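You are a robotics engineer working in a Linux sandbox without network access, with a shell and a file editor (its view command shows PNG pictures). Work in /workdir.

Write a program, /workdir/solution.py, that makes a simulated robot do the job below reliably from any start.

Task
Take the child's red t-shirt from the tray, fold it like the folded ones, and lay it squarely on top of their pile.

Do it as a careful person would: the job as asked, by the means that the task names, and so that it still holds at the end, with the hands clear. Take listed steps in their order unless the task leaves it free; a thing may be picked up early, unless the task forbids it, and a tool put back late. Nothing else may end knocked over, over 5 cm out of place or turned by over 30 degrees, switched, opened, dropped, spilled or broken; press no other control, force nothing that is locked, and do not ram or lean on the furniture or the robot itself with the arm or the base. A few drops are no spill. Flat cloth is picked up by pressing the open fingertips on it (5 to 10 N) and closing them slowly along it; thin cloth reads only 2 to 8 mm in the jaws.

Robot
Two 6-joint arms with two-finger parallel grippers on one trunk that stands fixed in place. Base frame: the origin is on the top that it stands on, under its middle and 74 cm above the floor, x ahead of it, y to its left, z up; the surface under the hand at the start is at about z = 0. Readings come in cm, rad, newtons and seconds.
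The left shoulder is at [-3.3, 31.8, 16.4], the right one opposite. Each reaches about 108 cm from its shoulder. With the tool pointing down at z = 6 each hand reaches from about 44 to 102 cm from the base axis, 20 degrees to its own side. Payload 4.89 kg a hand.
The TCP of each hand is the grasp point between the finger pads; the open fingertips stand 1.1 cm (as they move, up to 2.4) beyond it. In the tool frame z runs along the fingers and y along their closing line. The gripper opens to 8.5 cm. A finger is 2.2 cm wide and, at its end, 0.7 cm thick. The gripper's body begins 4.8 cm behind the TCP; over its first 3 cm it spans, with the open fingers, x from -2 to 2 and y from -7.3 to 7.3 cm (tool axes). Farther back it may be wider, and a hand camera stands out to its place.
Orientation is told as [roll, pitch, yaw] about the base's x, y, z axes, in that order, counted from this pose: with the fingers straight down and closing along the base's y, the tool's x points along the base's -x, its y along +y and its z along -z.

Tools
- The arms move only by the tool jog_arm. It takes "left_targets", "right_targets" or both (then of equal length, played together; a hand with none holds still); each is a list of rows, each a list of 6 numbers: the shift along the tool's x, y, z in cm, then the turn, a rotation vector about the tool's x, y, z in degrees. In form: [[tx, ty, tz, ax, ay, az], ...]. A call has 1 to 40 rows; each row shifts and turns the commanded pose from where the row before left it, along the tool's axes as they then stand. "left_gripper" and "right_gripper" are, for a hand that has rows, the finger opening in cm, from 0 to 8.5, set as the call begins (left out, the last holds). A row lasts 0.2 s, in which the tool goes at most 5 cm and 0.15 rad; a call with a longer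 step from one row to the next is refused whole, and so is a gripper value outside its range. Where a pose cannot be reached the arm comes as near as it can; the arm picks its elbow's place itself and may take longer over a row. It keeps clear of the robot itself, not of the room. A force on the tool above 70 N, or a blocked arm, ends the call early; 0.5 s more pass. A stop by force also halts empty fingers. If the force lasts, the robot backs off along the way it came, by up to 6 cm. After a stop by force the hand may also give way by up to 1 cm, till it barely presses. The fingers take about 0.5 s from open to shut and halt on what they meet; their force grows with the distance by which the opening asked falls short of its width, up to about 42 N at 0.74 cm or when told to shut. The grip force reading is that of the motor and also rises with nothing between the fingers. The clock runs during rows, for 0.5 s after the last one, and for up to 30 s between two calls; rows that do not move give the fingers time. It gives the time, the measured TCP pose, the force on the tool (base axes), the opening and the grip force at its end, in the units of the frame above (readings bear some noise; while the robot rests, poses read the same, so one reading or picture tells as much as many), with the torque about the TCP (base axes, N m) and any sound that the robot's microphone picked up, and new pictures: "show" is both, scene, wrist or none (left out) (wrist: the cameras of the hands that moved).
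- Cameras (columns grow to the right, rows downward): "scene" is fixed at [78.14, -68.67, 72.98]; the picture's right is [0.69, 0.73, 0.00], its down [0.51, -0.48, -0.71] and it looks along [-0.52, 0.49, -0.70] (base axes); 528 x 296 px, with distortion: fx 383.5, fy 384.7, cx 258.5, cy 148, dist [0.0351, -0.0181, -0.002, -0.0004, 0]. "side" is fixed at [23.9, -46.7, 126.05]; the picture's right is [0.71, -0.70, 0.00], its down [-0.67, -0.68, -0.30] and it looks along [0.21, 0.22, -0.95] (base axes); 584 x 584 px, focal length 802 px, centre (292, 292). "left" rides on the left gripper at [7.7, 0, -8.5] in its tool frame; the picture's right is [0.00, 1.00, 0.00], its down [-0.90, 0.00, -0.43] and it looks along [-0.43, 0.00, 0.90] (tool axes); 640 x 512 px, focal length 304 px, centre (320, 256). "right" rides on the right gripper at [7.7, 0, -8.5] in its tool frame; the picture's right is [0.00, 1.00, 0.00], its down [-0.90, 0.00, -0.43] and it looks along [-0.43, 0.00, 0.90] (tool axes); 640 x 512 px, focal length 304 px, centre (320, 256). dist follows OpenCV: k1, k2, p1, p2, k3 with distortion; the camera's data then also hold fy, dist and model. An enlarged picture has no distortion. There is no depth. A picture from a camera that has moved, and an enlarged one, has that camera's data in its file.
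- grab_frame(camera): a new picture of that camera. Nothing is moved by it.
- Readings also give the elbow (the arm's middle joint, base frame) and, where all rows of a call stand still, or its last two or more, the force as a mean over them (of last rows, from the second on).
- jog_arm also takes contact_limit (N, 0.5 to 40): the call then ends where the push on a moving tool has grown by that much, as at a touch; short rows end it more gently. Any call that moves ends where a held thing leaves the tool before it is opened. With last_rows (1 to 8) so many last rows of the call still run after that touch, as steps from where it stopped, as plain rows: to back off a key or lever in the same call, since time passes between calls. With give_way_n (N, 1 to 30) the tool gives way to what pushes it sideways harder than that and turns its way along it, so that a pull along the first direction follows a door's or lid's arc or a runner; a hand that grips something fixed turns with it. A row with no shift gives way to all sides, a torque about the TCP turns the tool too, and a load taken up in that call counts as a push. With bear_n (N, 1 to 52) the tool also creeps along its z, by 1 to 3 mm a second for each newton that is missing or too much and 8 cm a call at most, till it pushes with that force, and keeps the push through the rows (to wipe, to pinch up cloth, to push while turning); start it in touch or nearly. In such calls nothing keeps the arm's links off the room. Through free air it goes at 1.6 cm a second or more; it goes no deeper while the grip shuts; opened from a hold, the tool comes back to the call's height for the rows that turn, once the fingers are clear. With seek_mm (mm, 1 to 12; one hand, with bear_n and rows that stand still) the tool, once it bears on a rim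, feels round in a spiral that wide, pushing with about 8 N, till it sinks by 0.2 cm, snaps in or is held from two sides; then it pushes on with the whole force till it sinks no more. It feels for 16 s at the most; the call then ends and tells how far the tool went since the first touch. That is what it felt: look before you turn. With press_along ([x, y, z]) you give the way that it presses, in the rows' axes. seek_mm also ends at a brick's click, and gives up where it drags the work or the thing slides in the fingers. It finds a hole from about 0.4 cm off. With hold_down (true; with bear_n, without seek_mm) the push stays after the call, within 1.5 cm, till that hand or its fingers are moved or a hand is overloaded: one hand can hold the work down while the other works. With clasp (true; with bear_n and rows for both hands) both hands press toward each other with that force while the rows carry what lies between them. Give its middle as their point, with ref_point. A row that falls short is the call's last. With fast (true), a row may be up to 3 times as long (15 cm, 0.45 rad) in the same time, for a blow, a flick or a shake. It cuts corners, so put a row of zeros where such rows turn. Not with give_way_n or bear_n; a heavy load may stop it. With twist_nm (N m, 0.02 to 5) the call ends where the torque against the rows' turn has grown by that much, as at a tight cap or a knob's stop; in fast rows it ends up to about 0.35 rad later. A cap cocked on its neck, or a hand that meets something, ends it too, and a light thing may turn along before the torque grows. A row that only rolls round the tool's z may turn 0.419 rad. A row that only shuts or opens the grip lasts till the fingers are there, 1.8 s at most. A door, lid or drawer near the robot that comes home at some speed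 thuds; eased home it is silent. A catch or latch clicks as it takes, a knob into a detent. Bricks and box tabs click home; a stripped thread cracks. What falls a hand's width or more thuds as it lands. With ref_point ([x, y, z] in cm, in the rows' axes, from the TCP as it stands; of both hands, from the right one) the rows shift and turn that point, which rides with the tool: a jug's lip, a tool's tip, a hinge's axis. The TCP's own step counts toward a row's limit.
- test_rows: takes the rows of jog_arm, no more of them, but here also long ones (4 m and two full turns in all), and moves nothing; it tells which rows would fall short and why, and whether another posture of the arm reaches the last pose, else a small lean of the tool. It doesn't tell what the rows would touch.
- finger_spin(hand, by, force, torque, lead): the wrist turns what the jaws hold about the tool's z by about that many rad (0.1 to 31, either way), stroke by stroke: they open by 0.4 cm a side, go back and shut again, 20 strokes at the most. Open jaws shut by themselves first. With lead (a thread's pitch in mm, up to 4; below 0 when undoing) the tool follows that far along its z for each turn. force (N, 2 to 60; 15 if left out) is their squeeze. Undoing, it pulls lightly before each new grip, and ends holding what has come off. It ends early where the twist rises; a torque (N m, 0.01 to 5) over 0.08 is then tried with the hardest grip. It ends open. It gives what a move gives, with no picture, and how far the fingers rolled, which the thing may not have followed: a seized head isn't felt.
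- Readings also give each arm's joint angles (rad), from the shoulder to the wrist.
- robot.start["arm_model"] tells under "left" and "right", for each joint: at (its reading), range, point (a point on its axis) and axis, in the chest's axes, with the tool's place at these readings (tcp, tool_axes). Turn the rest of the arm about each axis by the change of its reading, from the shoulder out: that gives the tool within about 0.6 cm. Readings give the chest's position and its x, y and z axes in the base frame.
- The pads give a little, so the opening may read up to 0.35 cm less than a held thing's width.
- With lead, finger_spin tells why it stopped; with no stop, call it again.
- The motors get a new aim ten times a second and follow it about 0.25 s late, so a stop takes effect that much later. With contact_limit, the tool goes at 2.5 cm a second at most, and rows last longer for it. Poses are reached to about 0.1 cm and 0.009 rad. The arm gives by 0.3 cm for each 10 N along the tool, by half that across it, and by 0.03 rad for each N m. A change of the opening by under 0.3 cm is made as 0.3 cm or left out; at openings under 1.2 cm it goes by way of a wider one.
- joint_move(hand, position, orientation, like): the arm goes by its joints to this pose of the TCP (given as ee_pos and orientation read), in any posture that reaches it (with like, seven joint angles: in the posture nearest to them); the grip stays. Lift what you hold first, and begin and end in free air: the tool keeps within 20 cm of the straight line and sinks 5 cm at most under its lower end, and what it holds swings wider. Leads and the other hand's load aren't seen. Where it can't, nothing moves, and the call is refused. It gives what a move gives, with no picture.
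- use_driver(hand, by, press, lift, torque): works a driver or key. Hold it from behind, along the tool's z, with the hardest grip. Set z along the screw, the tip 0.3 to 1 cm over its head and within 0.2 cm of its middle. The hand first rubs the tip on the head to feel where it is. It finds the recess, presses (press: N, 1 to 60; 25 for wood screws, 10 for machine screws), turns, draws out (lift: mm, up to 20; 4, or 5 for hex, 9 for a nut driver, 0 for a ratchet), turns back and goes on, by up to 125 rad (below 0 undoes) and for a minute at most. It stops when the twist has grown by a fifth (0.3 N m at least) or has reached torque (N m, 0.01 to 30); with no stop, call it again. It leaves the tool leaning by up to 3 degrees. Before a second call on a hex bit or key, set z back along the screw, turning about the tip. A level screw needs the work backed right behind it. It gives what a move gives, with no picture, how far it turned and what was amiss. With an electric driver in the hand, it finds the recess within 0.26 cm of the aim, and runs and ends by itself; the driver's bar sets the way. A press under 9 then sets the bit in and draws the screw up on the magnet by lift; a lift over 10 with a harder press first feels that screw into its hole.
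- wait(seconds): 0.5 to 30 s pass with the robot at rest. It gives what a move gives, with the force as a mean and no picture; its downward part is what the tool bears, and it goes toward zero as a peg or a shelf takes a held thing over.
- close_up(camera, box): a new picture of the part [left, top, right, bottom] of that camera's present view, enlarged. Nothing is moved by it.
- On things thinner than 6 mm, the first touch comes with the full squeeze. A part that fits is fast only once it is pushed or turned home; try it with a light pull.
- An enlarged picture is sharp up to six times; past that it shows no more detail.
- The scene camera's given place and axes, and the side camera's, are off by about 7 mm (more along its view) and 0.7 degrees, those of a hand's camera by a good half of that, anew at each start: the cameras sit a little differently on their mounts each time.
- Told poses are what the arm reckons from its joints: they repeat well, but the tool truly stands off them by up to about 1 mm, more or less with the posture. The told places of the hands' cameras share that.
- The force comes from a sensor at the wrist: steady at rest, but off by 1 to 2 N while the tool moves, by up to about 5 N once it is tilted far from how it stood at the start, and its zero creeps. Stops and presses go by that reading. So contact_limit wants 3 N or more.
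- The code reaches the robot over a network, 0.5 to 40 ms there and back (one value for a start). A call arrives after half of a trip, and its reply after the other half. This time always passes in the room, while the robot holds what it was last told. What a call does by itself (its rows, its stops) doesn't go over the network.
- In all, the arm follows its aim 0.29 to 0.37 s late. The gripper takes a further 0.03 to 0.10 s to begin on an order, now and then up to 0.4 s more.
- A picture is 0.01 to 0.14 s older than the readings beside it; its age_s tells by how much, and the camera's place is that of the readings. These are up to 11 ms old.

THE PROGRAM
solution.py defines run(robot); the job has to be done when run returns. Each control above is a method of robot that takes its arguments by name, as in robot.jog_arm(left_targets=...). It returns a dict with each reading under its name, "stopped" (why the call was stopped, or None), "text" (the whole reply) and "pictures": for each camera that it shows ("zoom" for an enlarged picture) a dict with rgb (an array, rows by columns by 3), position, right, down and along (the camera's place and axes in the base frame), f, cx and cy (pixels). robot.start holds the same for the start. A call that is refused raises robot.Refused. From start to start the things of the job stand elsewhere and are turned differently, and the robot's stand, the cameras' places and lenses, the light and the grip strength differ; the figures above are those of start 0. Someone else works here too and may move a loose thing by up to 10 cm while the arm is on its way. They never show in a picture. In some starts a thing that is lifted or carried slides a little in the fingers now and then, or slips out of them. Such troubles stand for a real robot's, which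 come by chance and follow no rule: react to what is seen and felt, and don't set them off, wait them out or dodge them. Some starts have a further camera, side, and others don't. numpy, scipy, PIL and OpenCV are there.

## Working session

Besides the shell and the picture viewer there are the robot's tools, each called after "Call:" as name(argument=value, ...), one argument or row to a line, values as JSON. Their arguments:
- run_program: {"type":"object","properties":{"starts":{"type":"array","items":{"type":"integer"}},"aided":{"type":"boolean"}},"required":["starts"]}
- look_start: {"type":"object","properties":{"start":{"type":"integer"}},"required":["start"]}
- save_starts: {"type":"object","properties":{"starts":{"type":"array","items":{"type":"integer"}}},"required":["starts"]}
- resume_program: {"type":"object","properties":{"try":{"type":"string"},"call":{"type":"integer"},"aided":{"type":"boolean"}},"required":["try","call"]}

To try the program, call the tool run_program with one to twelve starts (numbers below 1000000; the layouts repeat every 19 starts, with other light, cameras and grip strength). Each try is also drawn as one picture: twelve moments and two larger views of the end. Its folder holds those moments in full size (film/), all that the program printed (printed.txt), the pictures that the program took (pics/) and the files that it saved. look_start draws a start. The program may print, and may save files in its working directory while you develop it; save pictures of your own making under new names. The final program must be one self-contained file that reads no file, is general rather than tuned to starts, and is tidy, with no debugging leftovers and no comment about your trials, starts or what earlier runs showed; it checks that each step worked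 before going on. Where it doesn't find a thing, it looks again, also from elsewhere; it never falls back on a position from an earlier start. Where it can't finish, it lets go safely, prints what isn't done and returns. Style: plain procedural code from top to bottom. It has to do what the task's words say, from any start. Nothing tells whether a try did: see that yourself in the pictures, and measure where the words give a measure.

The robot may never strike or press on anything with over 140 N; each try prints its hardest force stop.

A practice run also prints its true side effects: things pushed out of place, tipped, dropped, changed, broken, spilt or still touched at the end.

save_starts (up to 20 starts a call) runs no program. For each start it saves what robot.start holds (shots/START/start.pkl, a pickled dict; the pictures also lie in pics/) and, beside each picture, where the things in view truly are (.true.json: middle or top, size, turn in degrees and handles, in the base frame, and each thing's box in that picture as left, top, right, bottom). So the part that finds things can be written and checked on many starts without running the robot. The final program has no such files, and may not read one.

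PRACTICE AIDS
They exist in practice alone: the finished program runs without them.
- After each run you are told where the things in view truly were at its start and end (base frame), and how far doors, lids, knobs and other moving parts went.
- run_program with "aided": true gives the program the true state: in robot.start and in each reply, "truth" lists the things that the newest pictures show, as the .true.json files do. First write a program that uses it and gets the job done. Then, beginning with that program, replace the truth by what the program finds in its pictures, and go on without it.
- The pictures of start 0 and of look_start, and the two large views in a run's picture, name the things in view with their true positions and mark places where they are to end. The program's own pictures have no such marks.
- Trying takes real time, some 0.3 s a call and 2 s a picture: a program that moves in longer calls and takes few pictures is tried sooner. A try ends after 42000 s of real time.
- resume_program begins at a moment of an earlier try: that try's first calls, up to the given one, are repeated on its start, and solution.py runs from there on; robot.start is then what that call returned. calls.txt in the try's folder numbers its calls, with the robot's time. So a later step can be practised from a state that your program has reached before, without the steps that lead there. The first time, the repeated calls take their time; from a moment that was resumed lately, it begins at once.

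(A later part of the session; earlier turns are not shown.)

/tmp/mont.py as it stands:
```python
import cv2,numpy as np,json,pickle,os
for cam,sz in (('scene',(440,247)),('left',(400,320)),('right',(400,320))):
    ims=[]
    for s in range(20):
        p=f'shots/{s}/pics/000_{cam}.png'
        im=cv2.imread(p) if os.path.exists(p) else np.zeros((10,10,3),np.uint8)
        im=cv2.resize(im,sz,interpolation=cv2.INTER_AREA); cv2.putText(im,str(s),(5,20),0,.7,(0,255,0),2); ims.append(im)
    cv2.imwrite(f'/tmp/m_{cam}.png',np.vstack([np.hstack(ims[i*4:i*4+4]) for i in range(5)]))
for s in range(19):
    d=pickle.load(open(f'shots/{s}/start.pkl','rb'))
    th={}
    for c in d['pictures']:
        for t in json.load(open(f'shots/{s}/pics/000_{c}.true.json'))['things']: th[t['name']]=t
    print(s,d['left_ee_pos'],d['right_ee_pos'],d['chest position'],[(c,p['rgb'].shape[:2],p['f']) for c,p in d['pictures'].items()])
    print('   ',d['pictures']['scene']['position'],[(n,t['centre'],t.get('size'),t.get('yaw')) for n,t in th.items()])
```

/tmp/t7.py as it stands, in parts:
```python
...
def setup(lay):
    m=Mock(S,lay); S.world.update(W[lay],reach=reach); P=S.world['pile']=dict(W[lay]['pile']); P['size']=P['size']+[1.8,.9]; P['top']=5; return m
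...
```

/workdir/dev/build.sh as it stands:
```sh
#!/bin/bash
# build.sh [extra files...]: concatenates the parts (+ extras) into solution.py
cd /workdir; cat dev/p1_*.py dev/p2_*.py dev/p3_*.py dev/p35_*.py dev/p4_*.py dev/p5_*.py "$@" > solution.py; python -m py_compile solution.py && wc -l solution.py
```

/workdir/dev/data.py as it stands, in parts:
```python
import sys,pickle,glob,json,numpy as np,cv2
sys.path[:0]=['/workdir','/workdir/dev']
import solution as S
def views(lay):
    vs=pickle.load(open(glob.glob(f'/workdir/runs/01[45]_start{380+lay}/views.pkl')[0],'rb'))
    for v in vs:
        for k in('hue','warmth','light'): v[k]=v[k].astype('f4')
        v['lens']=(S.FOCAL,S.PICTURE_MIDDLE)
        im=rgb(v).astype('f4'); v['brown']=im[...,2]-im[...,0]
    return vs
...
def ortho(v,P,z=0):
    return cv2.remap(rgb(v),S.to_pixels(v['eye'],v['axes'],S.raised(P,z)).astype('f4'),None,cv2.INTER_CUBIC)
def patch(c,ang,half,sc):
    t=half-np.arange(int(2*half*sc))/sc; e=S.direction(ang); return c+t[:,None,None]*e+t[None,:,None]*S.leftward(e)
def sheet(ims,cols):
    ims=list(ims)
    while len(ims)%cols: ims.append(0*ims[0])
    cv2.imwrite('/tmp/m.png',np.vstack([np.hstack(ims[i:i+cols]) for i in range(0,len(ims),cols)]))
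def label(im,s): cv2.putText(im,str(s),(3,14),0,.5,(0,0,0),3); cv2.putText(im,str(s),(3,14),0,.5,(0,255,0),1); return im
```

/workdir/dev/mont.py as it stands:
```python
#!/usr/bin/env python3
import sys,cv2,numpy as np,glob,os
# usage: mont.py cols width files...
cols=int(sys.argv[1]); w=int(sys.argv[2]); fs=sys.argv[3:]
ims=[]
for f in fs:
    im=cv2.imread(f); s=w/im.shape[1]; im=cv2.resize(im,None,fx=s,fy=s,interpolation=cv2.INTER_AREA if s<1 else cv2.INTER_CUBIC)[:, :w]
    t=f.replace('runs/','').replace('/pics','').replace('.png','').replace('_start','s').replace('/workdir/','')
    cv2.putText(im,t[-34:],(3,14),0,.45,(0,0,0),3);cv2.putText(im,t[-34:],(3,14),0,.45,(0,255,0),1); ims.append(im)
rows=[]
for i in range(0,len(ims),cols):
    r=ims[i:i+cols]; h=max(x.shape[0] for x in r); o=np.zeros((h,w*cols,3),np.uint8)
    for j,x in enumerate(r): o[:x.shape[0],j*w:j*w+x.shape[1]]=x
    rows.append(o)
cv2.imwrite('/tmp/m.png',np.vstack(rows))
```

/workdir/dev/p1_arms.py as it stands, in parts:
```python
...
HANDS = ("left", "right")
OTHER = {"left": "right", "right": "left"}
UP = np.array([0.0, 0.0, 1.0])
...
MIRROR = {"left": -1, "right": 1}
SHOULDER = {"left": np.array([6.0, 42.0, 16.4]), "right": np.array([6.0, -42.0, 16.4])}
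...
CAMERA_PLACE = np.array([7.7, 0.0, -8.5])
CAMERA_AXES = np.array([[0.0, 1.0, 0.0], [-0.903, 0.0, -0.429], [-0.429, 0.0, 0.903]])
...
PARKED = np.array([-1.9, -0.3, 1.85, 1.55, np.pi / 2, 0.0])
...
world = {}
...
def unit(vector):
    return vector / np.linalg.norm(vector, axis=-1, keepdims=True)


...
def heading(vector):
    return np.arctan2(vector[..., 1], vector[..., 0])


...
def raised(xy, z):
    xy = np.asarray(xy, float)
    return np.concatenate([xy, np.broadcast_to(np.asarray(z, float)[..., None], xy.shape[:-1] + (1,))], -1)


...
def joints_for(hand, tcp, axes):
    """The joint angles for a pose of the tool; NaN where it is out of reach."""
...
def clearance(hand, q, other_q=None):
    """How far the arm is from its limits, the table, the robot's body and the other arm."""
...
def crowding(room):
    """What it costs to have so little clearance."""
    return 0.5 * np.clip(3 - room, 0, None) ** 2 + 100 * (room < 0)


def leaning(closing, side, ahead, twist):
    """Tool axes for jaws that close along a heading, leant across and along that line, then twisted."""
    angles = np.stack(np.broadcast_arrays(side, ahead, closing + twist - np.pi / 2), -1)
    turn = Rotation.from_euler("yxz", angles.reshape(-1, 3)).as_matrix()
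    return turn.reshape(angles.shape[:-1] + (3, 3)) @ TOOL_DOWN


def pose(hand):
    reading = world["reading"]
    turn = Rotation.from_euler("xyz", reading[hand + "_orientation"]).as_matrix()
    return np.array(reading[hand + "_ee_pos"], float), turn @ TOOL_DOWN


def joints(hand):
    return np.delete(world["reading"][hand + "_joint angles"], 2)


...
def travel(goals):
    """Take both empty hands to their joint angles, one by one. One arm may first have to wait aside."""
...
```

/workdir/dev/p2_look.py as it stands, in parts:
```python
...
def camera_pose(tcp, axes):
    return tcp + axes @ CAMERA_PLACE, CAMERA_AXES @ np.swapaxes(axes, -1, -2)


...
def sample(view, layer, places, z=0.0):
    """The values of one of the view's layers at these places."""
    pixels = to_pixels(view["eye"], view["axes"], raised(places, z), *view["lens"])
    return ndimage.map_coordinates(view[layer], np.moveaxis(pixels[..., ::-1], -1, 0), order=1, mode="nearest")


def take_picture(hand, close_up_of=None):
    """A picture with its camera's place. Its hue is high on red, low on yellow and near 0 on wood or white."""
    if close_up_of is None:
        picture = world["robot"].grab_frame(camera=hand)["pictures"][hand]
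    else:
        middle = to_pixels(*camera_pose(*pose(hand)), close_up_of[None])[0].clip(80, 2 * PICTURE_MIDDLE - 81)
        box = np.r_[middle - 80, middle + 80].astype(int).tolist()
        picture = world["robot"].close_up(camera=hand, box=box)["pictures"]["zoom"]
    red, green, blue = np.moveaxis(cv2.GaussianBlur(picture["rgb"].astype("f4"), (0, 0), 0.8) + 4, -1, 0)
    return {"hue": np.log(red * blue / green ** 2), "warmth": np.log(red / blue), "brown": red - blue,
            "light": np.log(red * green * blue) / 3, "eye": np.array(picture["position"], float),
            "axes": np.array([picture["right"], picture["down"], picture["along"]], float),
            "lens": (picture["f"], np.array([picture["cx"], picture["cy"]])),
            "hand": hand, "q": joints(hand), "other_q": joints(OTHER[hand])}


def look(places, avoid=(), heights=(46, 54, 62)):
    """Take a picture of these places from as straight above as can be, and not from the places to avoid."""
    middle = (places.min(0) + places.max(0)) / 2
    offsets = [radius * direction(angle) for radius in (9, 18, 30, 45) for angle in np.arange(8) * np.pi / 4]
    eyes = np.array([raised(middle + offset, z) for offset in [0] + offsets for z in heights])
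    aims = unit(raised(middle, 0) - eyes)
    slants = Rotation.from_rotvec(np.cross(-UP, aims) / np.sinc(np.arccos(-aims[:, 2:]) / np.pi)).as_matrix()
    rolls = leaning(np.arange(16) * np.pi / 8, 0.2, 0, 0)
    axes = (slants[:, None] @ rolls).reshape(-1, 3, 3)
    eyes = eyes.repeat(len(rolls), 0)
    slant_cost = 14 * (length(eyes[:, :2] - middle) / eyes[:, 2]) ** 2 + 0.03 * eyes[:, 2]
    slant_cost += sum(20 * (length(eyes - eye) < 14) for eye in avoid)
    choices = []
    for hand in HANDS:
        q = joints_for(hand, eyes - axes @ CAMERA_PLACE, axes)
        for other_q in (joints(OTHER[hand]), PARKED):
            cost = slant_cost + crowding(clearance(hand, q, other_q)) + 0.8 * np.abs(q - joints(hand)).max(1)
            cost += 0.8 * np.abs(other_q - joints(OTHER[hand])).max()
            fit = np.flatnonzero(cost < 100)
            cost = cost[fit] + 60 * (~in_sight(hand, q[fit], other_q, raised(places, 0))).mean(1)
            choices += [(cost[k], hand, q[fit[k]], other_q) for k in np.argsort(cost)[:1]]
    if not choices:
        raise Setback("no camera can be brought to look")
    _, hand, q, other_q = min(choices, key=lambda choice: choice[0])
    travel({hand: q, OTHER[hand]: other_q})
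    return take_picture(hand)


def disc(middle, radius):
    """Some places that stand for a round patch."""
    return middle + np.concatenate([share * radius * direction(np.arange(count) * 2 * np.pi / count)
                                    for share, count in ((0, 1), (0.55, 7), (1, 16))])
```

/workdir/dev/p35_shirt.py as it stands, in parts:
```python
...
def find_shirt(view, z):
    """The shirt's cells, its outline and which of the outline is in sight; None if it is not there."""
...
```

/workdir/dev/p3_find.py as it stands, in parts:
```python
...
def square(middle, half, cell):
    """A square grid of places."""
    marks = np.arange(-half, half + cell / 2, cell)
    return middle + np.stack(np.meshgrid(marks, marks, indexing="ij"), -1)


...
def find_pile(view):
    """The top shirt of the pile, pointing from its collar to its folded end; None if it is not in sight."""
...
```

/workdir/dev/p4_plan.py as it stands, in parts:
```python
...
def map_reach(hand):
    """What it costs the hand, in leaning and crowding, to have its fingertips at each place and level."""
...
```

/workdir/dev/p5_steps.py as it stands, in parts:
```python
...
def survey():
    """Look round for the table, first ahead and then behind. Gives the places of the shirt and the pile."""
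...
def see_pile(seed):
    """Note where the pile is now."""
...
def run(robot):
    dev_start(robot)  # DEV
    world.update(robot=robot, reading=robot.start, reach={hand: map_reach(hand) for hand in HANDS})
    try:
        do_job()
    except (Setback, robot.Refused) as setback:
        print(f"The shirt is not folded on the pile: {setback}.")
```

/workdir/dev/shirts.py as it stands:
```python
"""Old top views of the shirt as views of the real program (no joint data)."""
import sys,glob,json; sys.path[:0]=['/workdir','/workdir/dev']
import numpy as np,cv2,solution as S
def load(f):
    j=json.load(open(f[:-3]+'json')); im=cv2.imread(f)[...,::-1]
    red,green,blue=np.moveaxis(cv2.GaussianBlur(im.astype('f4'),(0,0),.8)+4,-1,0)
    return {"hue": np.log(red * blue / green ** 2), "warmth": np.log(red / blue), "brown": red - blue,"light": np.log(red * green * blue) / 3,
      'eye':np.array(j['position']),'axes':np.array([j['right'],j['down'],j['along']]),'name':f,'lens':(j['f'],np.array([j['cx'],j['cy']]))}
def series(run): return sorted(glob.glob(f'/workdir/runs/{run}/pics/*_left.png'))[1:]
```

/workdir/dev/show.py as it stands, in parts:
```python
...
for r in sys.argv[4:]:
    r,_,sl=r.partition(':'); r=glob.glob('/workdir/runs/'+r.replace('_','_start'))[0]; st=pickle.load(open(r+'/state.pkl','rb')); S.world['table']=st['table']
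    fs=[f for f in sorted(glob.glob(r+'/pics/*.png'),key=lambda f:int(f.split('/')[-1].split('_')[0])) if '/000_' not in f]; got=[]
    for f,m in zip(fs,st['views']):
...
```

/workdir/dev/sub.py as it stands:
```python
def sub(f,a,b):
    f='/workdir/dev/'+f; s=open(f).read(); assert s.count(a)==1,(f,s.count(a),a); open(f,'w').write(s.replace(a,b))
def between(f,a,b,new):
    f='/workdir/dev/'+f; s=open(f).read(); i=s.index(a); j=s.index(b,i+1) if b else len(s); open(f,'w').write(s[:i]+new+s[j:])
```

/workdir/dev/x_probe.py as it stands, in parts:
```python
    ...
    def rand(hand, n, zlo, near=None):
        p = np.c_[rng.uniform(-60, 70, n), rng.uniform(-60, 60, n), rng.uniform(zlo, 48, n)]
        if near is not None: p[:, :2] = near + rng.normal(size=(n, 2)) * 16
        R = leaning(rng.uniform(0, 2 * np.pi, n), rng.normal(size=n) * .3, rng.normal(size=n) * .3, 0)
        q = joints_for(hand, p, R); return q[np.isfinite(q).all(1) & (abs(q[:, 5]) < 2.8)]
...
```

View /tmp/m.png

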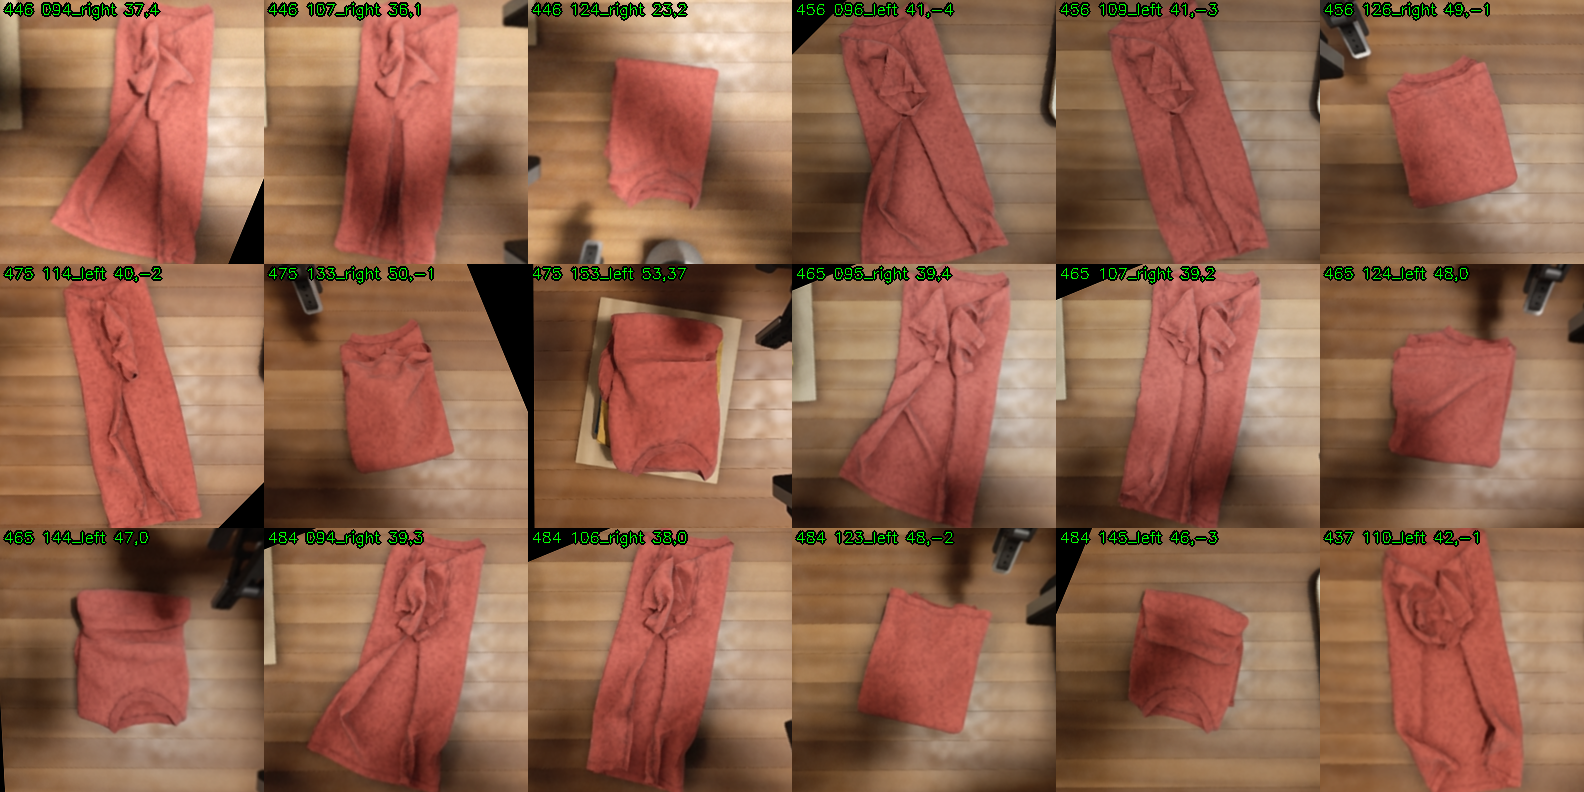

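```bash
cd /workdir; python dev/mont.py 6 260 $(for s in 446 484 456 465; do ls runs/019_start$s/pics/*.png | sort | grep -v 000_ | tail -7 | grep zoom | tail -5; ls runs/019_start$s/pics/*.png | sort | tail -1; done); cp /tmp/m.png /tmp/m1.png; cat > dev/fin.py <<'EOF'
#!/usr/bin/env python3
# fin.py cols px_per_cm run[:index]... : orthophoto of the last picture on the pile's plane, with the pile's outline
import sys; sys.path.insert(0,'/workdir/dev')
from data import *; from shirts import load
cols,sc=int(sys.argv[1]),float(sys.argv[2]); ims=[]
for r in sys.argv[3:]:
    r,_,k=r.partition(':'); r=glob.glob('/workdir/runs/'+r.replace('_','_start',1))[0]; st=pickle.load(open(r+'/state.pkl','rb')); P=st['pile']
    f=[f for f in sorted(glob.glob(r+'/pics/*.png'),key=lambda f:int(f.split('/')[-1].split('_')[0])) if 'zoom' not in f][int(k or -1)]
    im=ortho(load(f),patch(P['middle'],S.heading(-P['along']),17,sc),6.5)
    a=((17-P['size'][::-1]/2)*sc).astype(int); cv2.rectangle(im,tuple(a.tolist()),tuple((int(34*sc)-a).tolist()),(255,0,0),1)
    ims.append(label(im,r.split('start')[-1]+' '+f.split('/')[-1][:-4]))
sheet(ims,cols)
EOF
python dev/fin.py 5 9 019_446 019_484 019_456 019_465 019_475
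```

```text
(no output)
```

View /tmp/m1.png

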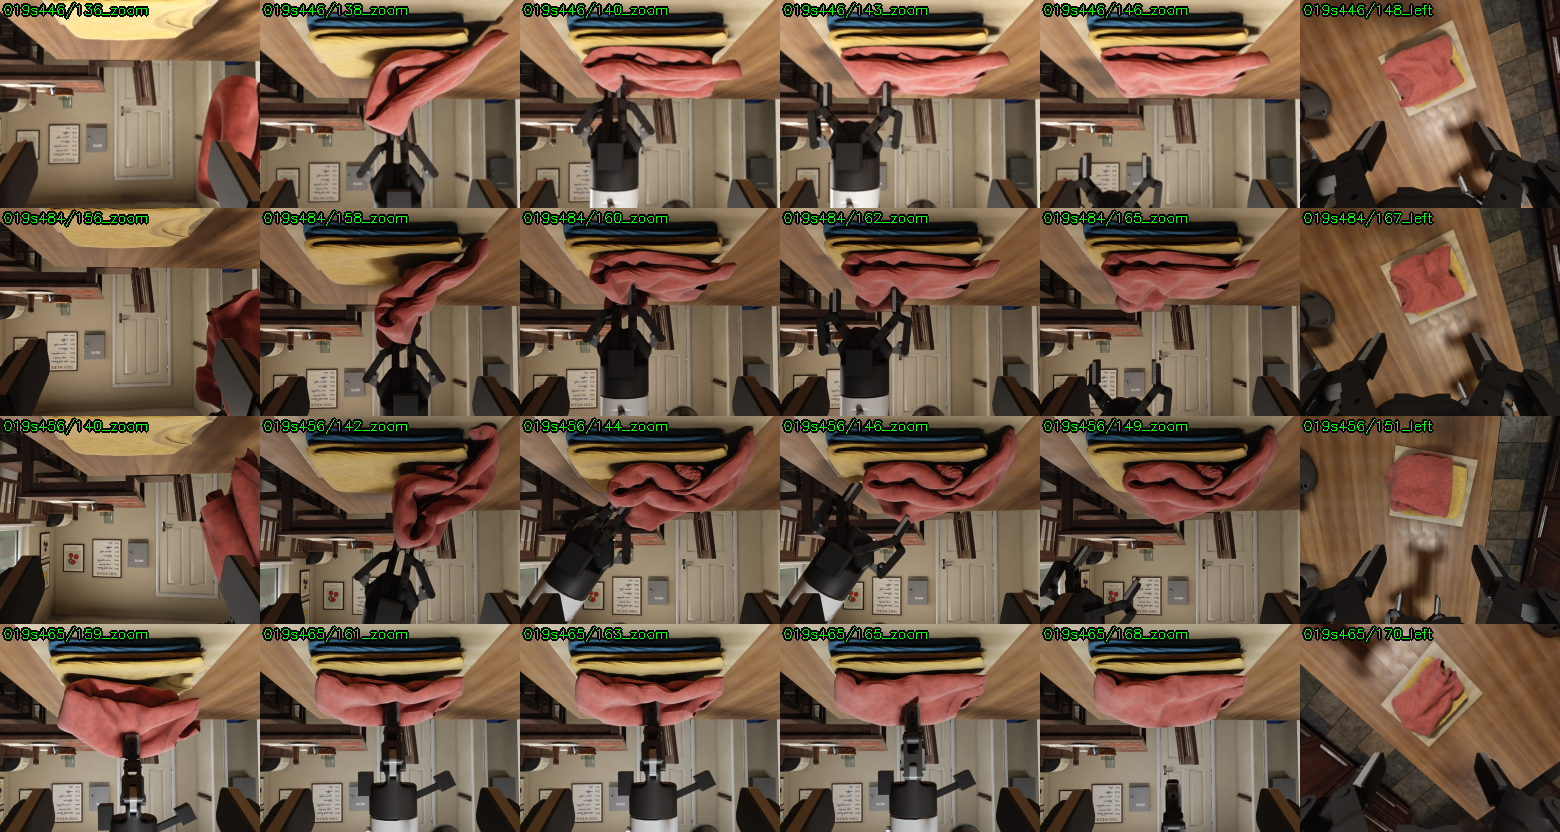

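View /tmp/m.png

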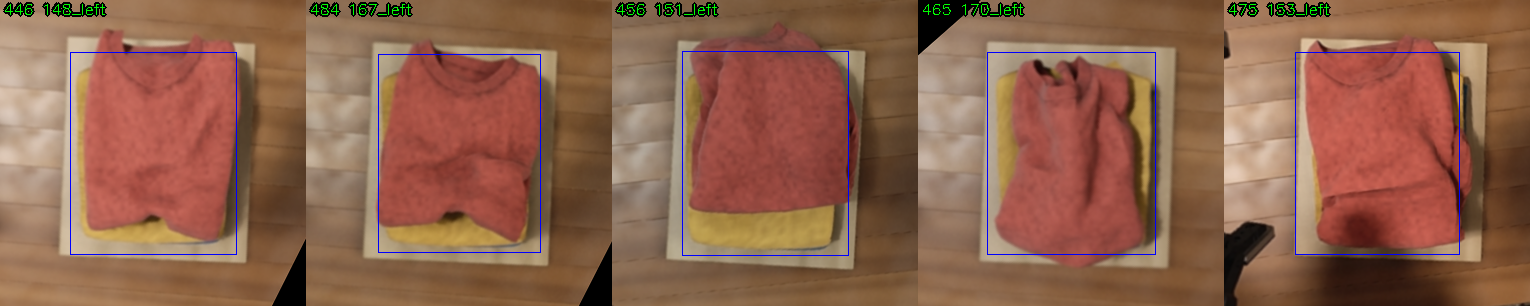

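```bash
cd /workdir
python - <<'EOF'
import cv2,glob,numpy as np
r='/workdir/runs/019_start446/pics/'
ims=[cv2.imread(r+f)[::-1,::-1] for f in ['138_zoom.png','140_zoom.png','143_zoom.png','146_zoom.png']]
print(ims[0].shape)
ims=[cv2.resize(i[i.shape[0]//4:],(560,420),interpolation=cv2.INTER_AREA) for i in ims]
cv2.imwrite('/tmp/m.png',np.vstack([np.hstack(ims[:2]),np.hstack(ims[2:])]))
EOF
```

```text
(512, 640, 3)
```

View /tmp/m.png

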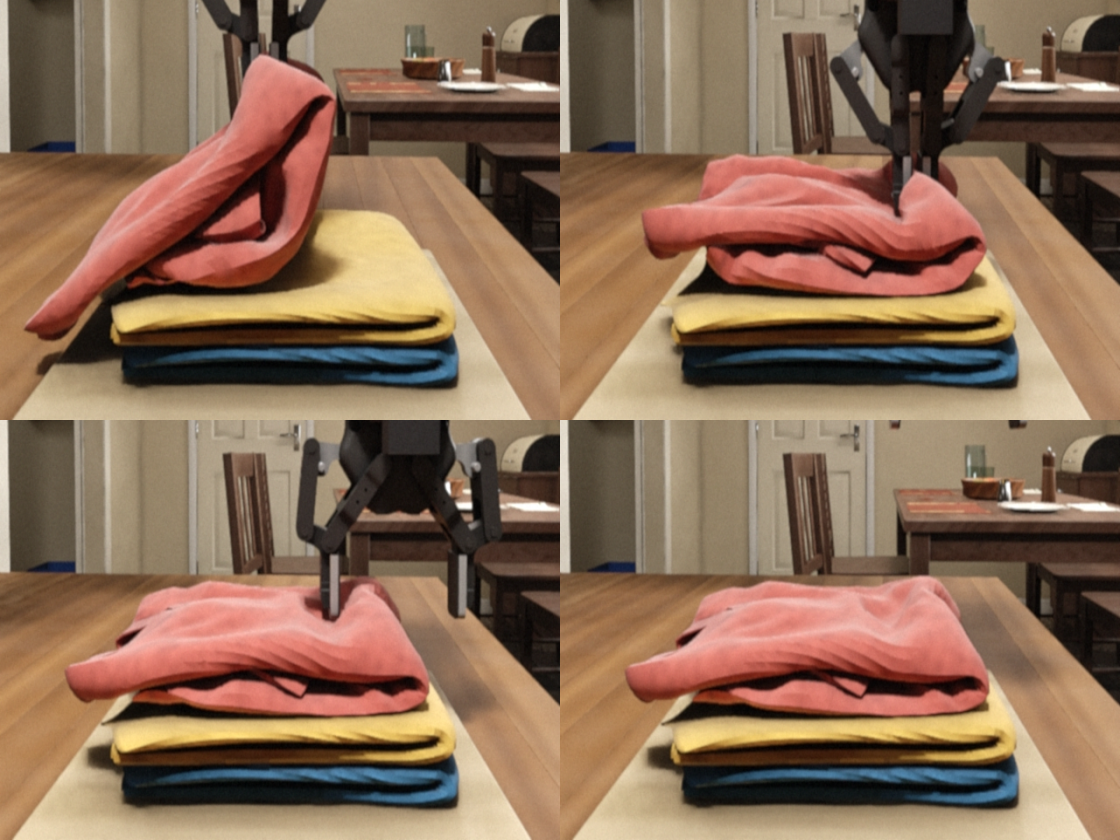

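```bash
cd /workdir; for s in 437 446 456 465 475 484; do echo == $s; grep "sides\|pinch\|hover\|flat" runs/019_start$s/log.txt | sed 's/np.float64//g' | sed -n '/flat/,$p' | head -14 | awk '/hover/{h=$4" "$7} /flat/{print $4,$5,$6,$7} /pinch/{p=$5} /sides/{print h,p,$4,$5,$6,$7,$8,$9,$10,$11,$12}' ; done; cd /tmp; cat > t11.py <<'EOF'
from t7 import *
from shirts import load
r='/workdir/runs/019_start475'; st=pickle.load(open(r+'/state.pkl','rb')); S.world['table']=st['table']
fs=[f for f in sorted(glob.glob(r+'/pics/*.png'),key=lambda f:int(f.split('/')[-1].split('_')[0])) if '/000_' not in f and 'zoom' not in f]
ms=[m for m in st['views'] if m['lens'][0]<400]
for f,m in list(zip(fs,ms))[8:14]:
    v=dict(load(f),**{k:m[k] for k in('hand','q','other_q')}); s=S.find_shirt(v,.5)
    print(f[-14:],v['eye'].round(),v['axes'][2].round(2),v['axes'][0].round(2),s['cells'].mean(0).round(2),s['area'],s['clear'].mean().round(2))
EOF
python t11.py
```

```text
== 437
[42.9 32. ] [4.7
left 0.4 0.49, 1 sleeve -14.3/10.3 -19.9/10.3 -20.1/10.0 -15.6/10.0 -15.8/11.8 -15.6/15.0 -15.5/15.4
left 0.6 0.24, 1 hem -15.0/10.2 -20.2/10.1 -19.7/10.2 -15.5/10.6 -15.7/10.7 -15.8/10.2 -15.7/9.4
left 1.2 0.27, -1 sleeve -8.1/9.9 -8.8/10.2 -9.3/10.2 -9.9/10.6 -11.0/10.7 -11.7/10.1 -12.6/9.5
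left 0.4 0.41, -1 hem -7.6/10.0 -8.5/10.1 -9.1/10.0 -9.7/10.6 -10.2/10.7 -7.9/10.2 -6.5/9.4
== 446
[43.9 32.5] [3.3 2.3]
right 0.4 0.44, 1 sleeve -15.0/7.1 -18.8/7.6 -16.8/7.9 -15.9/8.2 -15.9/9.8 -15.7/13.4 -15.5/12.7
right 0.3 0.22, 1 hem -15.2/7.1 -19.0/7.3 -16.3/7.9 -16.0/8.6 -15.7/8.6 -15.7/8.6 -15.5/8.9
right 0.3 0.48, -1 sleeve -8.9/7.0 -8.5/7.4 -8.4/7.7 -8.5/8.4 -12.2/8.7 -15.1/8.7 -10.6/8.8
right 0.3 0.33, -1 hem -8.8/6.9 -8.5/7.4 -8.1/7.8 -8.2/8.6 -8.0/8.5 -7.8/8.6 -8.3/8.5
== 456
[44.2 33. ] [3.6
left 0.1 0.4, 1 sleeve -13.7/7.9 -19.7/7.9 -19.2/7.8 -16.1/7.9 -16.1/9.2 -15.9/13.2 -16.1/11.7
left 0.1 0.32, 1 hem -14.3/7.8 -19.8/7.9 -19.3/7.7 -16.2/8.1 -16.2/8.3 -15.9/8.0 -16.0/8.5
left 0.5 0.32, -1 sleeve -7.9/7.8 -8.5/7.8 -8.8/7.8 -9.1/8.2 -12.5/8.3 -15.1/8.1 -10.8/8.3
left 0.2 0.28, -1 hem -8.0/7.7 -8.5/7.9 -8.6/7.8 -9.0/8.2 -9.2/8.2 -9.0/7.8 -8.4/7.8
== 465
[43.5 32. ] [3.3
right 0.3 0.48, 1 sleeve -13.6/8.0 -18.7/8.5 -18.8/8.6 -15.8/8.9 -15.7/11.2 -15.3/14.7 -14.2/14.4
right 0.1 0.31, 1 hem -14.1/8.0 -18.6/8.5 -18.6/8.6 -15.9/9.1 -15.6/9.0 -15.3/9.0 -14.2/9.1
right 0.7 0.41, -1 sleeve -9.8/7.9 -9.1/8.5 -8.6/8.6 -8.8/8.9 -11.6/9.1 -14.1/9.0 -8.5/9.1
right 0.2 0.24, -1 hem -9.9/7.9 -9.3/8.6 -8.7/8.6 -8.4/9.0 -8.4/9.0 -8.3/8.8 -8.3/8.8
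== 475
[44.1 33. ] [3.6
left 1.5  1 sleeve -13.6/14.8 -20.6/19.3 -20.6/19.8 -16.5/16.2 -16.5/16.2 -16.1/16.0 -15.3/15.0
left 0.2 0.58, 1 sleeve -14.2/7.3 -20.6/7.2 -20.1/7.1 -16.0/7.2 -16.2/9.1 -16.1/13.1 -15.8/11.0
left 0.4 0.51, 1 hem -14.3/7.4 -20.7/7.4 -19.8/7.1 -16.1/7.3 -16.1/7.2 -15.9/7.1 -15.6/7.0
left 1.3 0.51, -1 sleeve -6.8/7.4 -7.4/7.3 -7.9/7.0 -8.6/7.3 -12.5/7.3 -15.0/7.3 -10.6/7.0
== 484
[44.3 32. ] [3.4
right 0.4 0.68, 1 sleeve -14.4/7.6 -18.8/7.9 -19.4/7.9 -16.0/8.2 -15.8/12.1 -15.2/15.4 -15.3/13.8
right 0.2 0.32, 1 hem -15.2/7.4 -19.0/7.7 -18.9/7.8 -15.9/8.3 -15.8/8.0 -15.1/7.5 -14.9/8.3
right 0.3 0.4, -1 sleeve -8.1/7.2 -8.7/7.5 -8.7/7.9 -9.2/8.3 -12.0/8.2 -14.2/7.4 -13.3/8.3
right 0.2 0.25, -1 hem -8.1/7.3 -8.5/7.7 -8.8/7.9 -9.4/8.3 -9.6/8.1 -9.2/7.0 -8.9/7.6
s/060_left.png [ 46. -21.  27.] [ 0.42  0.11 -0.9 ] [-0.26  0.97  0.  ] [26.75  8.01] 3663.1875 0.13
s/062_left.png [39. -3. 54.] [ 0.22  0.09 -0.97] [-0.38  0.93 -0.  ] [39.46 -2.16] 1411.875 1.0
s/064_left.png [ 45. -20.  27.] [ 0.41  0.11 -0.9 ] [-0.26  0.97  0.  ] [26.43  8.5 ] 3690.6875 0.13
s/075_left.png [39. -1. 54.] [ 0.22  0.09 -0.97] [-0.38  0.93 -0.  ] [38.13  0.63] 1068.375 1.0
s/078_left.png [ 22. -23.  27.] [ 0.37  0.23 -0.9 ] [-0.52  0.86  0.  ] [38.04  0.05] 946.375 0.44
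s/089_left.png [39. -1. 46.] [-0.09  0.23 -0.97] [-0.92 -0.38  0.  ] [39.76 -0.12] 1010.125 1.0
```

```bash
cd /workdir/dev; cat > /tmp/e1.py <<'EOF'
from sub import *
sub('p2_look.py','''    red, green, blue = np.moveaxis''','''    axes = np.array([picture["right"], picture["down"], picture["along"]], float)
    red, green, blue = np.moveaxis''')
sub('p2_look.py','''"eye": np.array(picture["position"], float),
            "axes": np.array([picture["right"], picture["down"], picture["along"]], float),
''','''"eye": picture["position"] + world["offsets"][hand] @ axes, "axes": axes,
''')
sub('p2_look.py','''def look(places''','''def calibrate(hand):
    """Note how far the hand's camera sits off its told place, from two pictures that are half a turn apart."""
    eye = np.array([32.0, -8.0 * MIRROR[hand], 52.0])
    axes = leaning(np.arange(16) * np.pi / 8, np.arcsin(-CAMERA_AXES[2, 0]), 0, 0)
    q = joints_for(hand, eye - axes @ CAMERA_PLACE, axes).reshape(2, 8, 6)
    cost = np.nan_to_num(crowding(clearance(hand, q, PARKED)) + np.abs(q[..., 5]), nan=999).sum(0)
    views = []
    for goal in q[:, cost.argmin()]:
        travel({hand: goal, OTHER[hand]: PARKED})
        views.append(take_picture(hand))
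    lights = [sample(view, "light", square(eye[:2], 16, 0.2)) for view in views]
    details = [ndimage.gaussian_filter(light, 1) - ndimage.gaussian_filter(light, 6) for light in lights]
    fits = cv2.matchTemplate(details[1], details[0][20:-20, 20:-20], cv2.TM_CCOEFF_NORMED)
    shift = 0.2 * (np.array(np.unravel_index(fits.argmax(), fits.shape)) - 20)
    print("   calibrate", hand, (shift / 2).round(2), fits.max().round(2))  # DEV
    if fits.max() > 0.25:
        world["offsets"][hand] = views[0]["axes"] @ raised(shift / 2, 0)


def look(places''')
sub('p5_steps.py','''reach={hand: map_reach(hand) for hand in HANDS})
''','''reach={hand: map_reach(hand) for hand in HANDS},
                 offsets=dict.fromkeys(HANDS, np.zeros(3)))
''')
EOF
PYTHONPATH=. python /tmp/e1.py
cat > x_cal.py <<'EOF'


def do_job():
    for hand in HANDS: calibrate(hand)
    red, yellow = survey()
    see_pile(yellow)
    m = world["pile"]["middle"]; off = dict(world["offsets"])
    for hand in HANDS:
        n = 0
        for k in range(0, 16, 4):
            for eye in (raised(m, 50), raised(m + 20 * unit(SHOULDER[hand][:2] * (0, .5) + (20, 0) - m), 50)):
                aim = unit(raised(m, 0) - eye); sl = Rotation.from_rotvec(np.cross(-UP, aim)).as_matrix()
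                axes = sl @ leaning(k * np.pi / 8, .2, 0, 0); q = joints_for(hand, eye - axes @ CAMERA_PLACE, axes)
                if clearance(hand, q, PARKED) > 1:
                    travel({hand: q, OTHER[hand]: PARKED}); v = take_picture(hand); p = find_pile(v)
                    if p: print("P", hand[0], p["middle"].round(1), "raw", (p["middle"] - (off[hand] @ v["axes"])[:2]).round(1), p["size"].round(1), round(np.degrees(heading(p["along"]))))
                    break
    look(disc(m, 20))
EOF
cd ..; dev/build.sh dev/x_log.py dev/x_cal.py; cd /tmp; python - <<'EOF'
from t7 import *
m=setup(0); S.world['offsets']=dict.fromkeys(S.HANDS,np.zeros(3))
S.take_picture=lambda h:(print(S.camera_pose(*S.pose(h))[0].round(1),S.camera_pose(*S.pose(h))[1].round(2).tolist(),S.joints(h).round(2)),dict(light=np.random.rand(512,640).astype('f4'),eye=S.camera_pose(*S.pose(h))[0],axes=S.camera_pose(*S.pose(h))[1],lens=(S.FOCAL,S.PICTURE_MIDDLE)))[1]
for h in S.HANDS: S.calibrate(h)
print(m.worst,len(m.log))
EOF
```

```text
1325 solution.py
[32.  8. 52.] [[-0.92, 0.38, 0.0], [0.38, 0.92, 0.0], [0.0, 0.0, -1.0]] [ 0.24 -0.32  1.71  1.32  1.13  1.4 ]
[32.  8. 52.] [[0.92, -0.38, 0.0], [-0.38, -0.92, 0.0], [-0.0, -0.0, -1.0]] [ 0.89  0.02  1.39  1.19  1.96 -1.03]
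   calibrate left [-0.6 -0.4] 0.07
[32. -8. 52.] [[0.92, 0.38, 0.0], [0.38, -0.92, 0.0], [0.0, -0.0, -1.0]] [ 0.24 -0.32  1.71  1.32  1.13  1.4 ]
[32. -8. 52.] [[-0.92, -0.38, 0.0], [-0.38, 0.92, 0.0], [-0.0, 0.0, -1.0]] [ 0.89  0.02  1.39  1.19  1.96 -1.03]
   calibrate right [ 0.3 -0.7] 0.07
5.899999999999999 123
```

Call:
run_program(
  starts=[437,475,423,420,433,421],
)

```text
start 437: the program ran to its end; ended at 85 s after 36 calls; force stops 0; side effects: none; picture: runs/020_start437/film.png
truly, at the start (base frame, cm): small red t-shirt middle [54.9, -38.4, 3.9], its own corners (two of the hem, then the upper outer ends) [[59.6, -38.5, 0.7], [55.6, -37.2, 0.5], [51.5, -30.5, 0.5], [55.4, -48.7, 0.5]], the middle of its top edge [49.5, -38.9, 1.1], 20% lying open; wash tray middle [54.5, -38.9, 1.6], turned 81.0 degrees
truly, at the end (base frame, cm): small red t-shirt middle [54.9, -38.4, 3.9], its own corners (two of the hem, then the upper outer ends) [[59.6, -38.5, 0.7], [55.6, -37.2, 0.5], [51.5, -30.5, 0.5], [55.4, -48.7, 0.5]], the middle of its top edge [49.5, -38.9, 1.1], 20% lying open; folded t-shirt middle [53.0, 36.0, 3.9], turned 82.0 degrees; folded t-shirt middle [53.3, 37.5, 1.8], turned 80.0 degrees; linen board middle [53.2, 36.5, 0.4], turned 81.0 degrees
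P l [53.2 36.5] raw [52.6 35.7] [23.  18.9] -6
P l [52.7 36.2] raw [53.4 35.7] [23.  18.9] -6
P l [53.  35.8] raw [53.5 36.5] [23.  18.9] -6
P l [53.3 36. ] raw [52.6 36.6] [23.  18.9] -6
P r [52.9 35.8] raw [52.9 35.9] [22.  18.2] -6
P r [53.  35.8] raw [52.8 35.9] [22.  17.9] -7
P r [52.7 36. ] raw [52.7 35.9] [22.3 17.9] -7
P r [52.8 35.9] raw [53.  35.8] [22.3 18.2] -6

start 475: the program ran to its end; ended at 87 s after 36 calls; force stops 0; side effects: none; picture: runs/020_start475/film.png
truly, at the start (base frame, cm): small red t-shirt middle [54.9, -38.4, 3.9], its own corners (two of the hem, then the upper outer ends) [[59.6, -38.5, 0.7], [55.6, -37.2, 0.5], [51.5, -30.5, 0.5], [55.4, -48.7, 0.5]], the middle of its top edge [49.5, -38.9, 1.1], 20% lying open; wash tray middle [54.5, -38.9, 1.6], turned 81.0 degrees
truly, at the end (base frame, cm): small red t-shirt middle [54.9, -38.4, 3.9], its own corners (two of the hem, then the upper outer ends) [[59.6, -38.5, 0.7], [55.6, -37.2, 0.5], [51.5, -30.5, 0.5], [55.4, -48.7, 0.5]], the middle of its top edge [49.5, -38.9, 1.1], 20% lying open; folded t-shirt middle [53.0, 36.0, 3.9], turned 82.0 degrees; folded t-shirt middle [53.3, 37.5, 1.8], turned 80.0 degrees; linen board middle [53.2, 36.5, 0.4], turned 81.0 degrees
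P l [53.  36.2] raw [53.8 37.3] [22.6 18.4] -6
P l [53.  36.2] raw [51.9 37.1] [22.6 18.4] -6
P l [53.  36.2] raw [52.2 35.1] [22.6 18.4] -6
P l [53.  36.2] raw [54.1 35.4] [22.6 18.4] -6
P r [52.8 35.9] raw [52.5 36.1] [22.6 18.4] -7
P r [52.8 36. ] raw [52.7 35.6] [22.3 18.2] -7
P r [52.8 36.1] raw [53.2 35.9] [22.6 18.2] -7
P r [52.9 35.9] raw [53.  36.3] [22.6 18.4] -7

start 423: the program ran to its end; ended at 95 s after 36 calls; force stops 0; side effects: none; picture: runs/020_start423/film.png
truly, at the start (base frame, cm): small red t-shirt middle [66.8, -28.7, 3.9], its own corners (two of the hem, then the upper outer ends) [[69.9, -25.3, 0.7], [66.4, -27.4, 0.5], [58.6, -26.2, 0.5], [74.9, -35.2, 0.5]], the middle of its top edge [63.7, -33.2, 1.1], 21% lying open; wash tray middle [66.9, -29.4, 1.6], turned 130.0 degrees
truly, at the end (base frame, cm): small red t-shirt middle [66.8, -28.7, 3.9], its own corners (two of the hem, then the upper outer ends) [[69.9, -25.3, 0.7], [66.4, -27.4, 0.5], [58.6, -26.2, 0.5], [74.9, -35.2, 0.5]], the middle of its top edge [63.7, -33.2, 1.1], 21% lying open; folded t-shirt middle [21.0, 15.4, 3.9], turned 155.0 degrees; folded t-shirt middle [20.4, 15.7, 1.8], turned 153.0 degrees; linen board middle [20.6, 15.7, 0.4], turned 154.0 degrees
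P l [20.8 15.7] raw [20.8 15.7] [22.3 18.6] 67
P l [21.  15.6] raw [21.  15.6] [22.3 18.4] 67
P l [20.9 15.6] raw [20.9 15.6] [22.3 18.6] 67
P l [20.9 15.7] raw [20.9 15.7] [22.3 18.6] 67
P r [21.1 15.7] raw [21.2 16.2] [22.8 18.4] 67
P r [20.9 15.5] raw [20.4 15.5] [22.3 18.4] 67
P r [20.8 15. ] raw [20.7 14.6] [22.8 18.4] 67
P r [21.1 15.4] raw [21.6 15.3] [22.6 18.4] 67

start 420: the program ran to its end; ended at 105 s after 34 calls; force stops 0; side effects: none; picture: runs/020_start420/film.png
truly, at the start (base frame, cm): small red t-shirt middle [35.9, -2.0, 3.9], its own corners (two of the hem, then the upper outer ends) [[39.2, 1.2, 0.7], [35.5, -0.7, 0.5], [27.9, 1.0, 0.5], [43.6, -9.0, 0.5]], the middle of its top edge [32.4, -6.4, 1.1], 21% lying open; wash tray middle [36.0, -2.8, 1.6], turned 127.0 degrees
truly, at the end (base frame, cm): small red t-shirt middle [35.9, -2.0, 3.9], its own corners (two of the hem, then the upper outer ends) [[39.2, 1.2, 0.7], [35.5, -0.7, 0.5], [27.9, 1.0, 0.5], [43.6, -9.0, 0.5]], the middle of its top edge [32.4, -6.4, 1.1], 21% lying open; folded t-shirt middle [-17.6, 49.4, 3.9], turned 134.0 degrees; folded t-shirt middle [-18.2, 50.2, 1.8], turned 131.0 degrees; linen board middle [-17.8, 49.8, 0.4], turned 133.0 degrees
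P l [-17.6  49.3] raw [-18.   49.1] [22.6 18.4] 45
P r [-17.7  49.1] raw [-17.4  48.8] [22.8 18.2] 45

start 433: the program ran to its end; ended at 94 s after 36 calls; force stops 0; side effects: none; picture: runs/020_start433/film.png
truly, at the start (base frame, cm): small red t-shirt middle [36.0, -50.9, 3.9], its own corners (two of the hem, then the upper outer ends) [[40.5, -52.1, 0.7], [36.9, -49.9, 0.5], [34.6, -42.4, 0.5], [33.9, -61.0, 0.5]], the middle of its top edge [30.5, -50.1, 1.1], 20% lying open; wash tray middle [35.4, -51.3, 1.6], turned 67.0 degrees; folded t-shirt middle [36.7, 18.6, 3.9], turned 60.0 degrees; folded t-shirt middle [37.4, 18.8, 1.8], turned 58.0 degrees; linen board middle [37.0, 18.9, 0.4], turned 59.0 degrees
truly, at the end (base frame, cm): small red t-shirt middle [36.0, -50.9, 3.9], its own corners (two of the hem, then the upper outer ends) [[40.5, -52.1, 0.7], [36.9, -49.9, 0.5], [34.6, -42.4, 0.5], [33.9, -61.0, 0.5]], the middle of its top edge [30.5, -50.1, 1.1], 20% lying open; folded t-shirt middle [36.7, 18.6, 3.9], turned 60.0 degrees; folded t-shirt middle [37.4, 18.8, 1.8], turned 58.0 degrees; linen board middle [37.0, 18.9, 0.4], turned 59.0 degrees
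P l [36.8 18.7] raw [37.4 19.1] [22.6 18.4] -29
P l [36.6 18.6] raw [36.3 19.2] [22.6 18.6] -29
P l [36.7 18.5] raw [36.1 18.2] [22.8 18.6] -28
P l [36.9 18.5] raw [37.2 17.9] [22.8 18.4] -28
P r [36.7 18.3] raw [36.7 18.9] [22.  17.9] -28
P r [36.8 18.5] raw [36.1 18.5] [22.3 18.2] -28
P r [36.6 18.5] raw [36.6 17.9] [22.  17.9] -28
P r [36.4 18.5] raw [37.  18.5] [22.  18.2] -28

start 421: the program ran to its end; ended at 87 s after 29 calls; force stops 0; side effects: none; picture: runs/020_start421/film.png
truly, at the start (base frame, cm): small red t-shirt middle [40.3, -1.0, 3.9], its own corners (two of the hem, then the upper outer ends) [[43.7, 2.1, 0.7], [40.0, 0.3, 0.5], [32.3, 2.1, 0.5], [47.8, -8.2, 0.5]], the middle of its top edge [36.8, -5.3, 1.1], 21% lying open; wash tray middle [40.3, -1.8, 1.6], turned 126.0 degrees
truly, at the end (base frame, cm): small red t-shirt middle [40.3, -1.0, 3.9], its own corners (two of the hem, then the upper outer ends) [[43.7, 2.1, 0.7], [40.0, 0.3, 0.5], [32.3, 2.1, 0.5], [47.8, -8.2, 0.5]], the middle of its top edge [36.8, -5.3, 1.1], 21% lying open; folded t-shirt middle [-13.8, 50.5, 3.9], turned 144.0 degrees; folded t-shirt middle [-14.1, 50.6, 1.8], turned 141.0 degrees; linen board middle [-14.1, 50.9, 0.4], turned 143.0 degrees
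P l [-16.3  52.2] raw [-16.1  52.2] [23.  12.4] 66
P l [-13.8  50.2] raw [-14.1  50.2] [23.  18.9] 55
```

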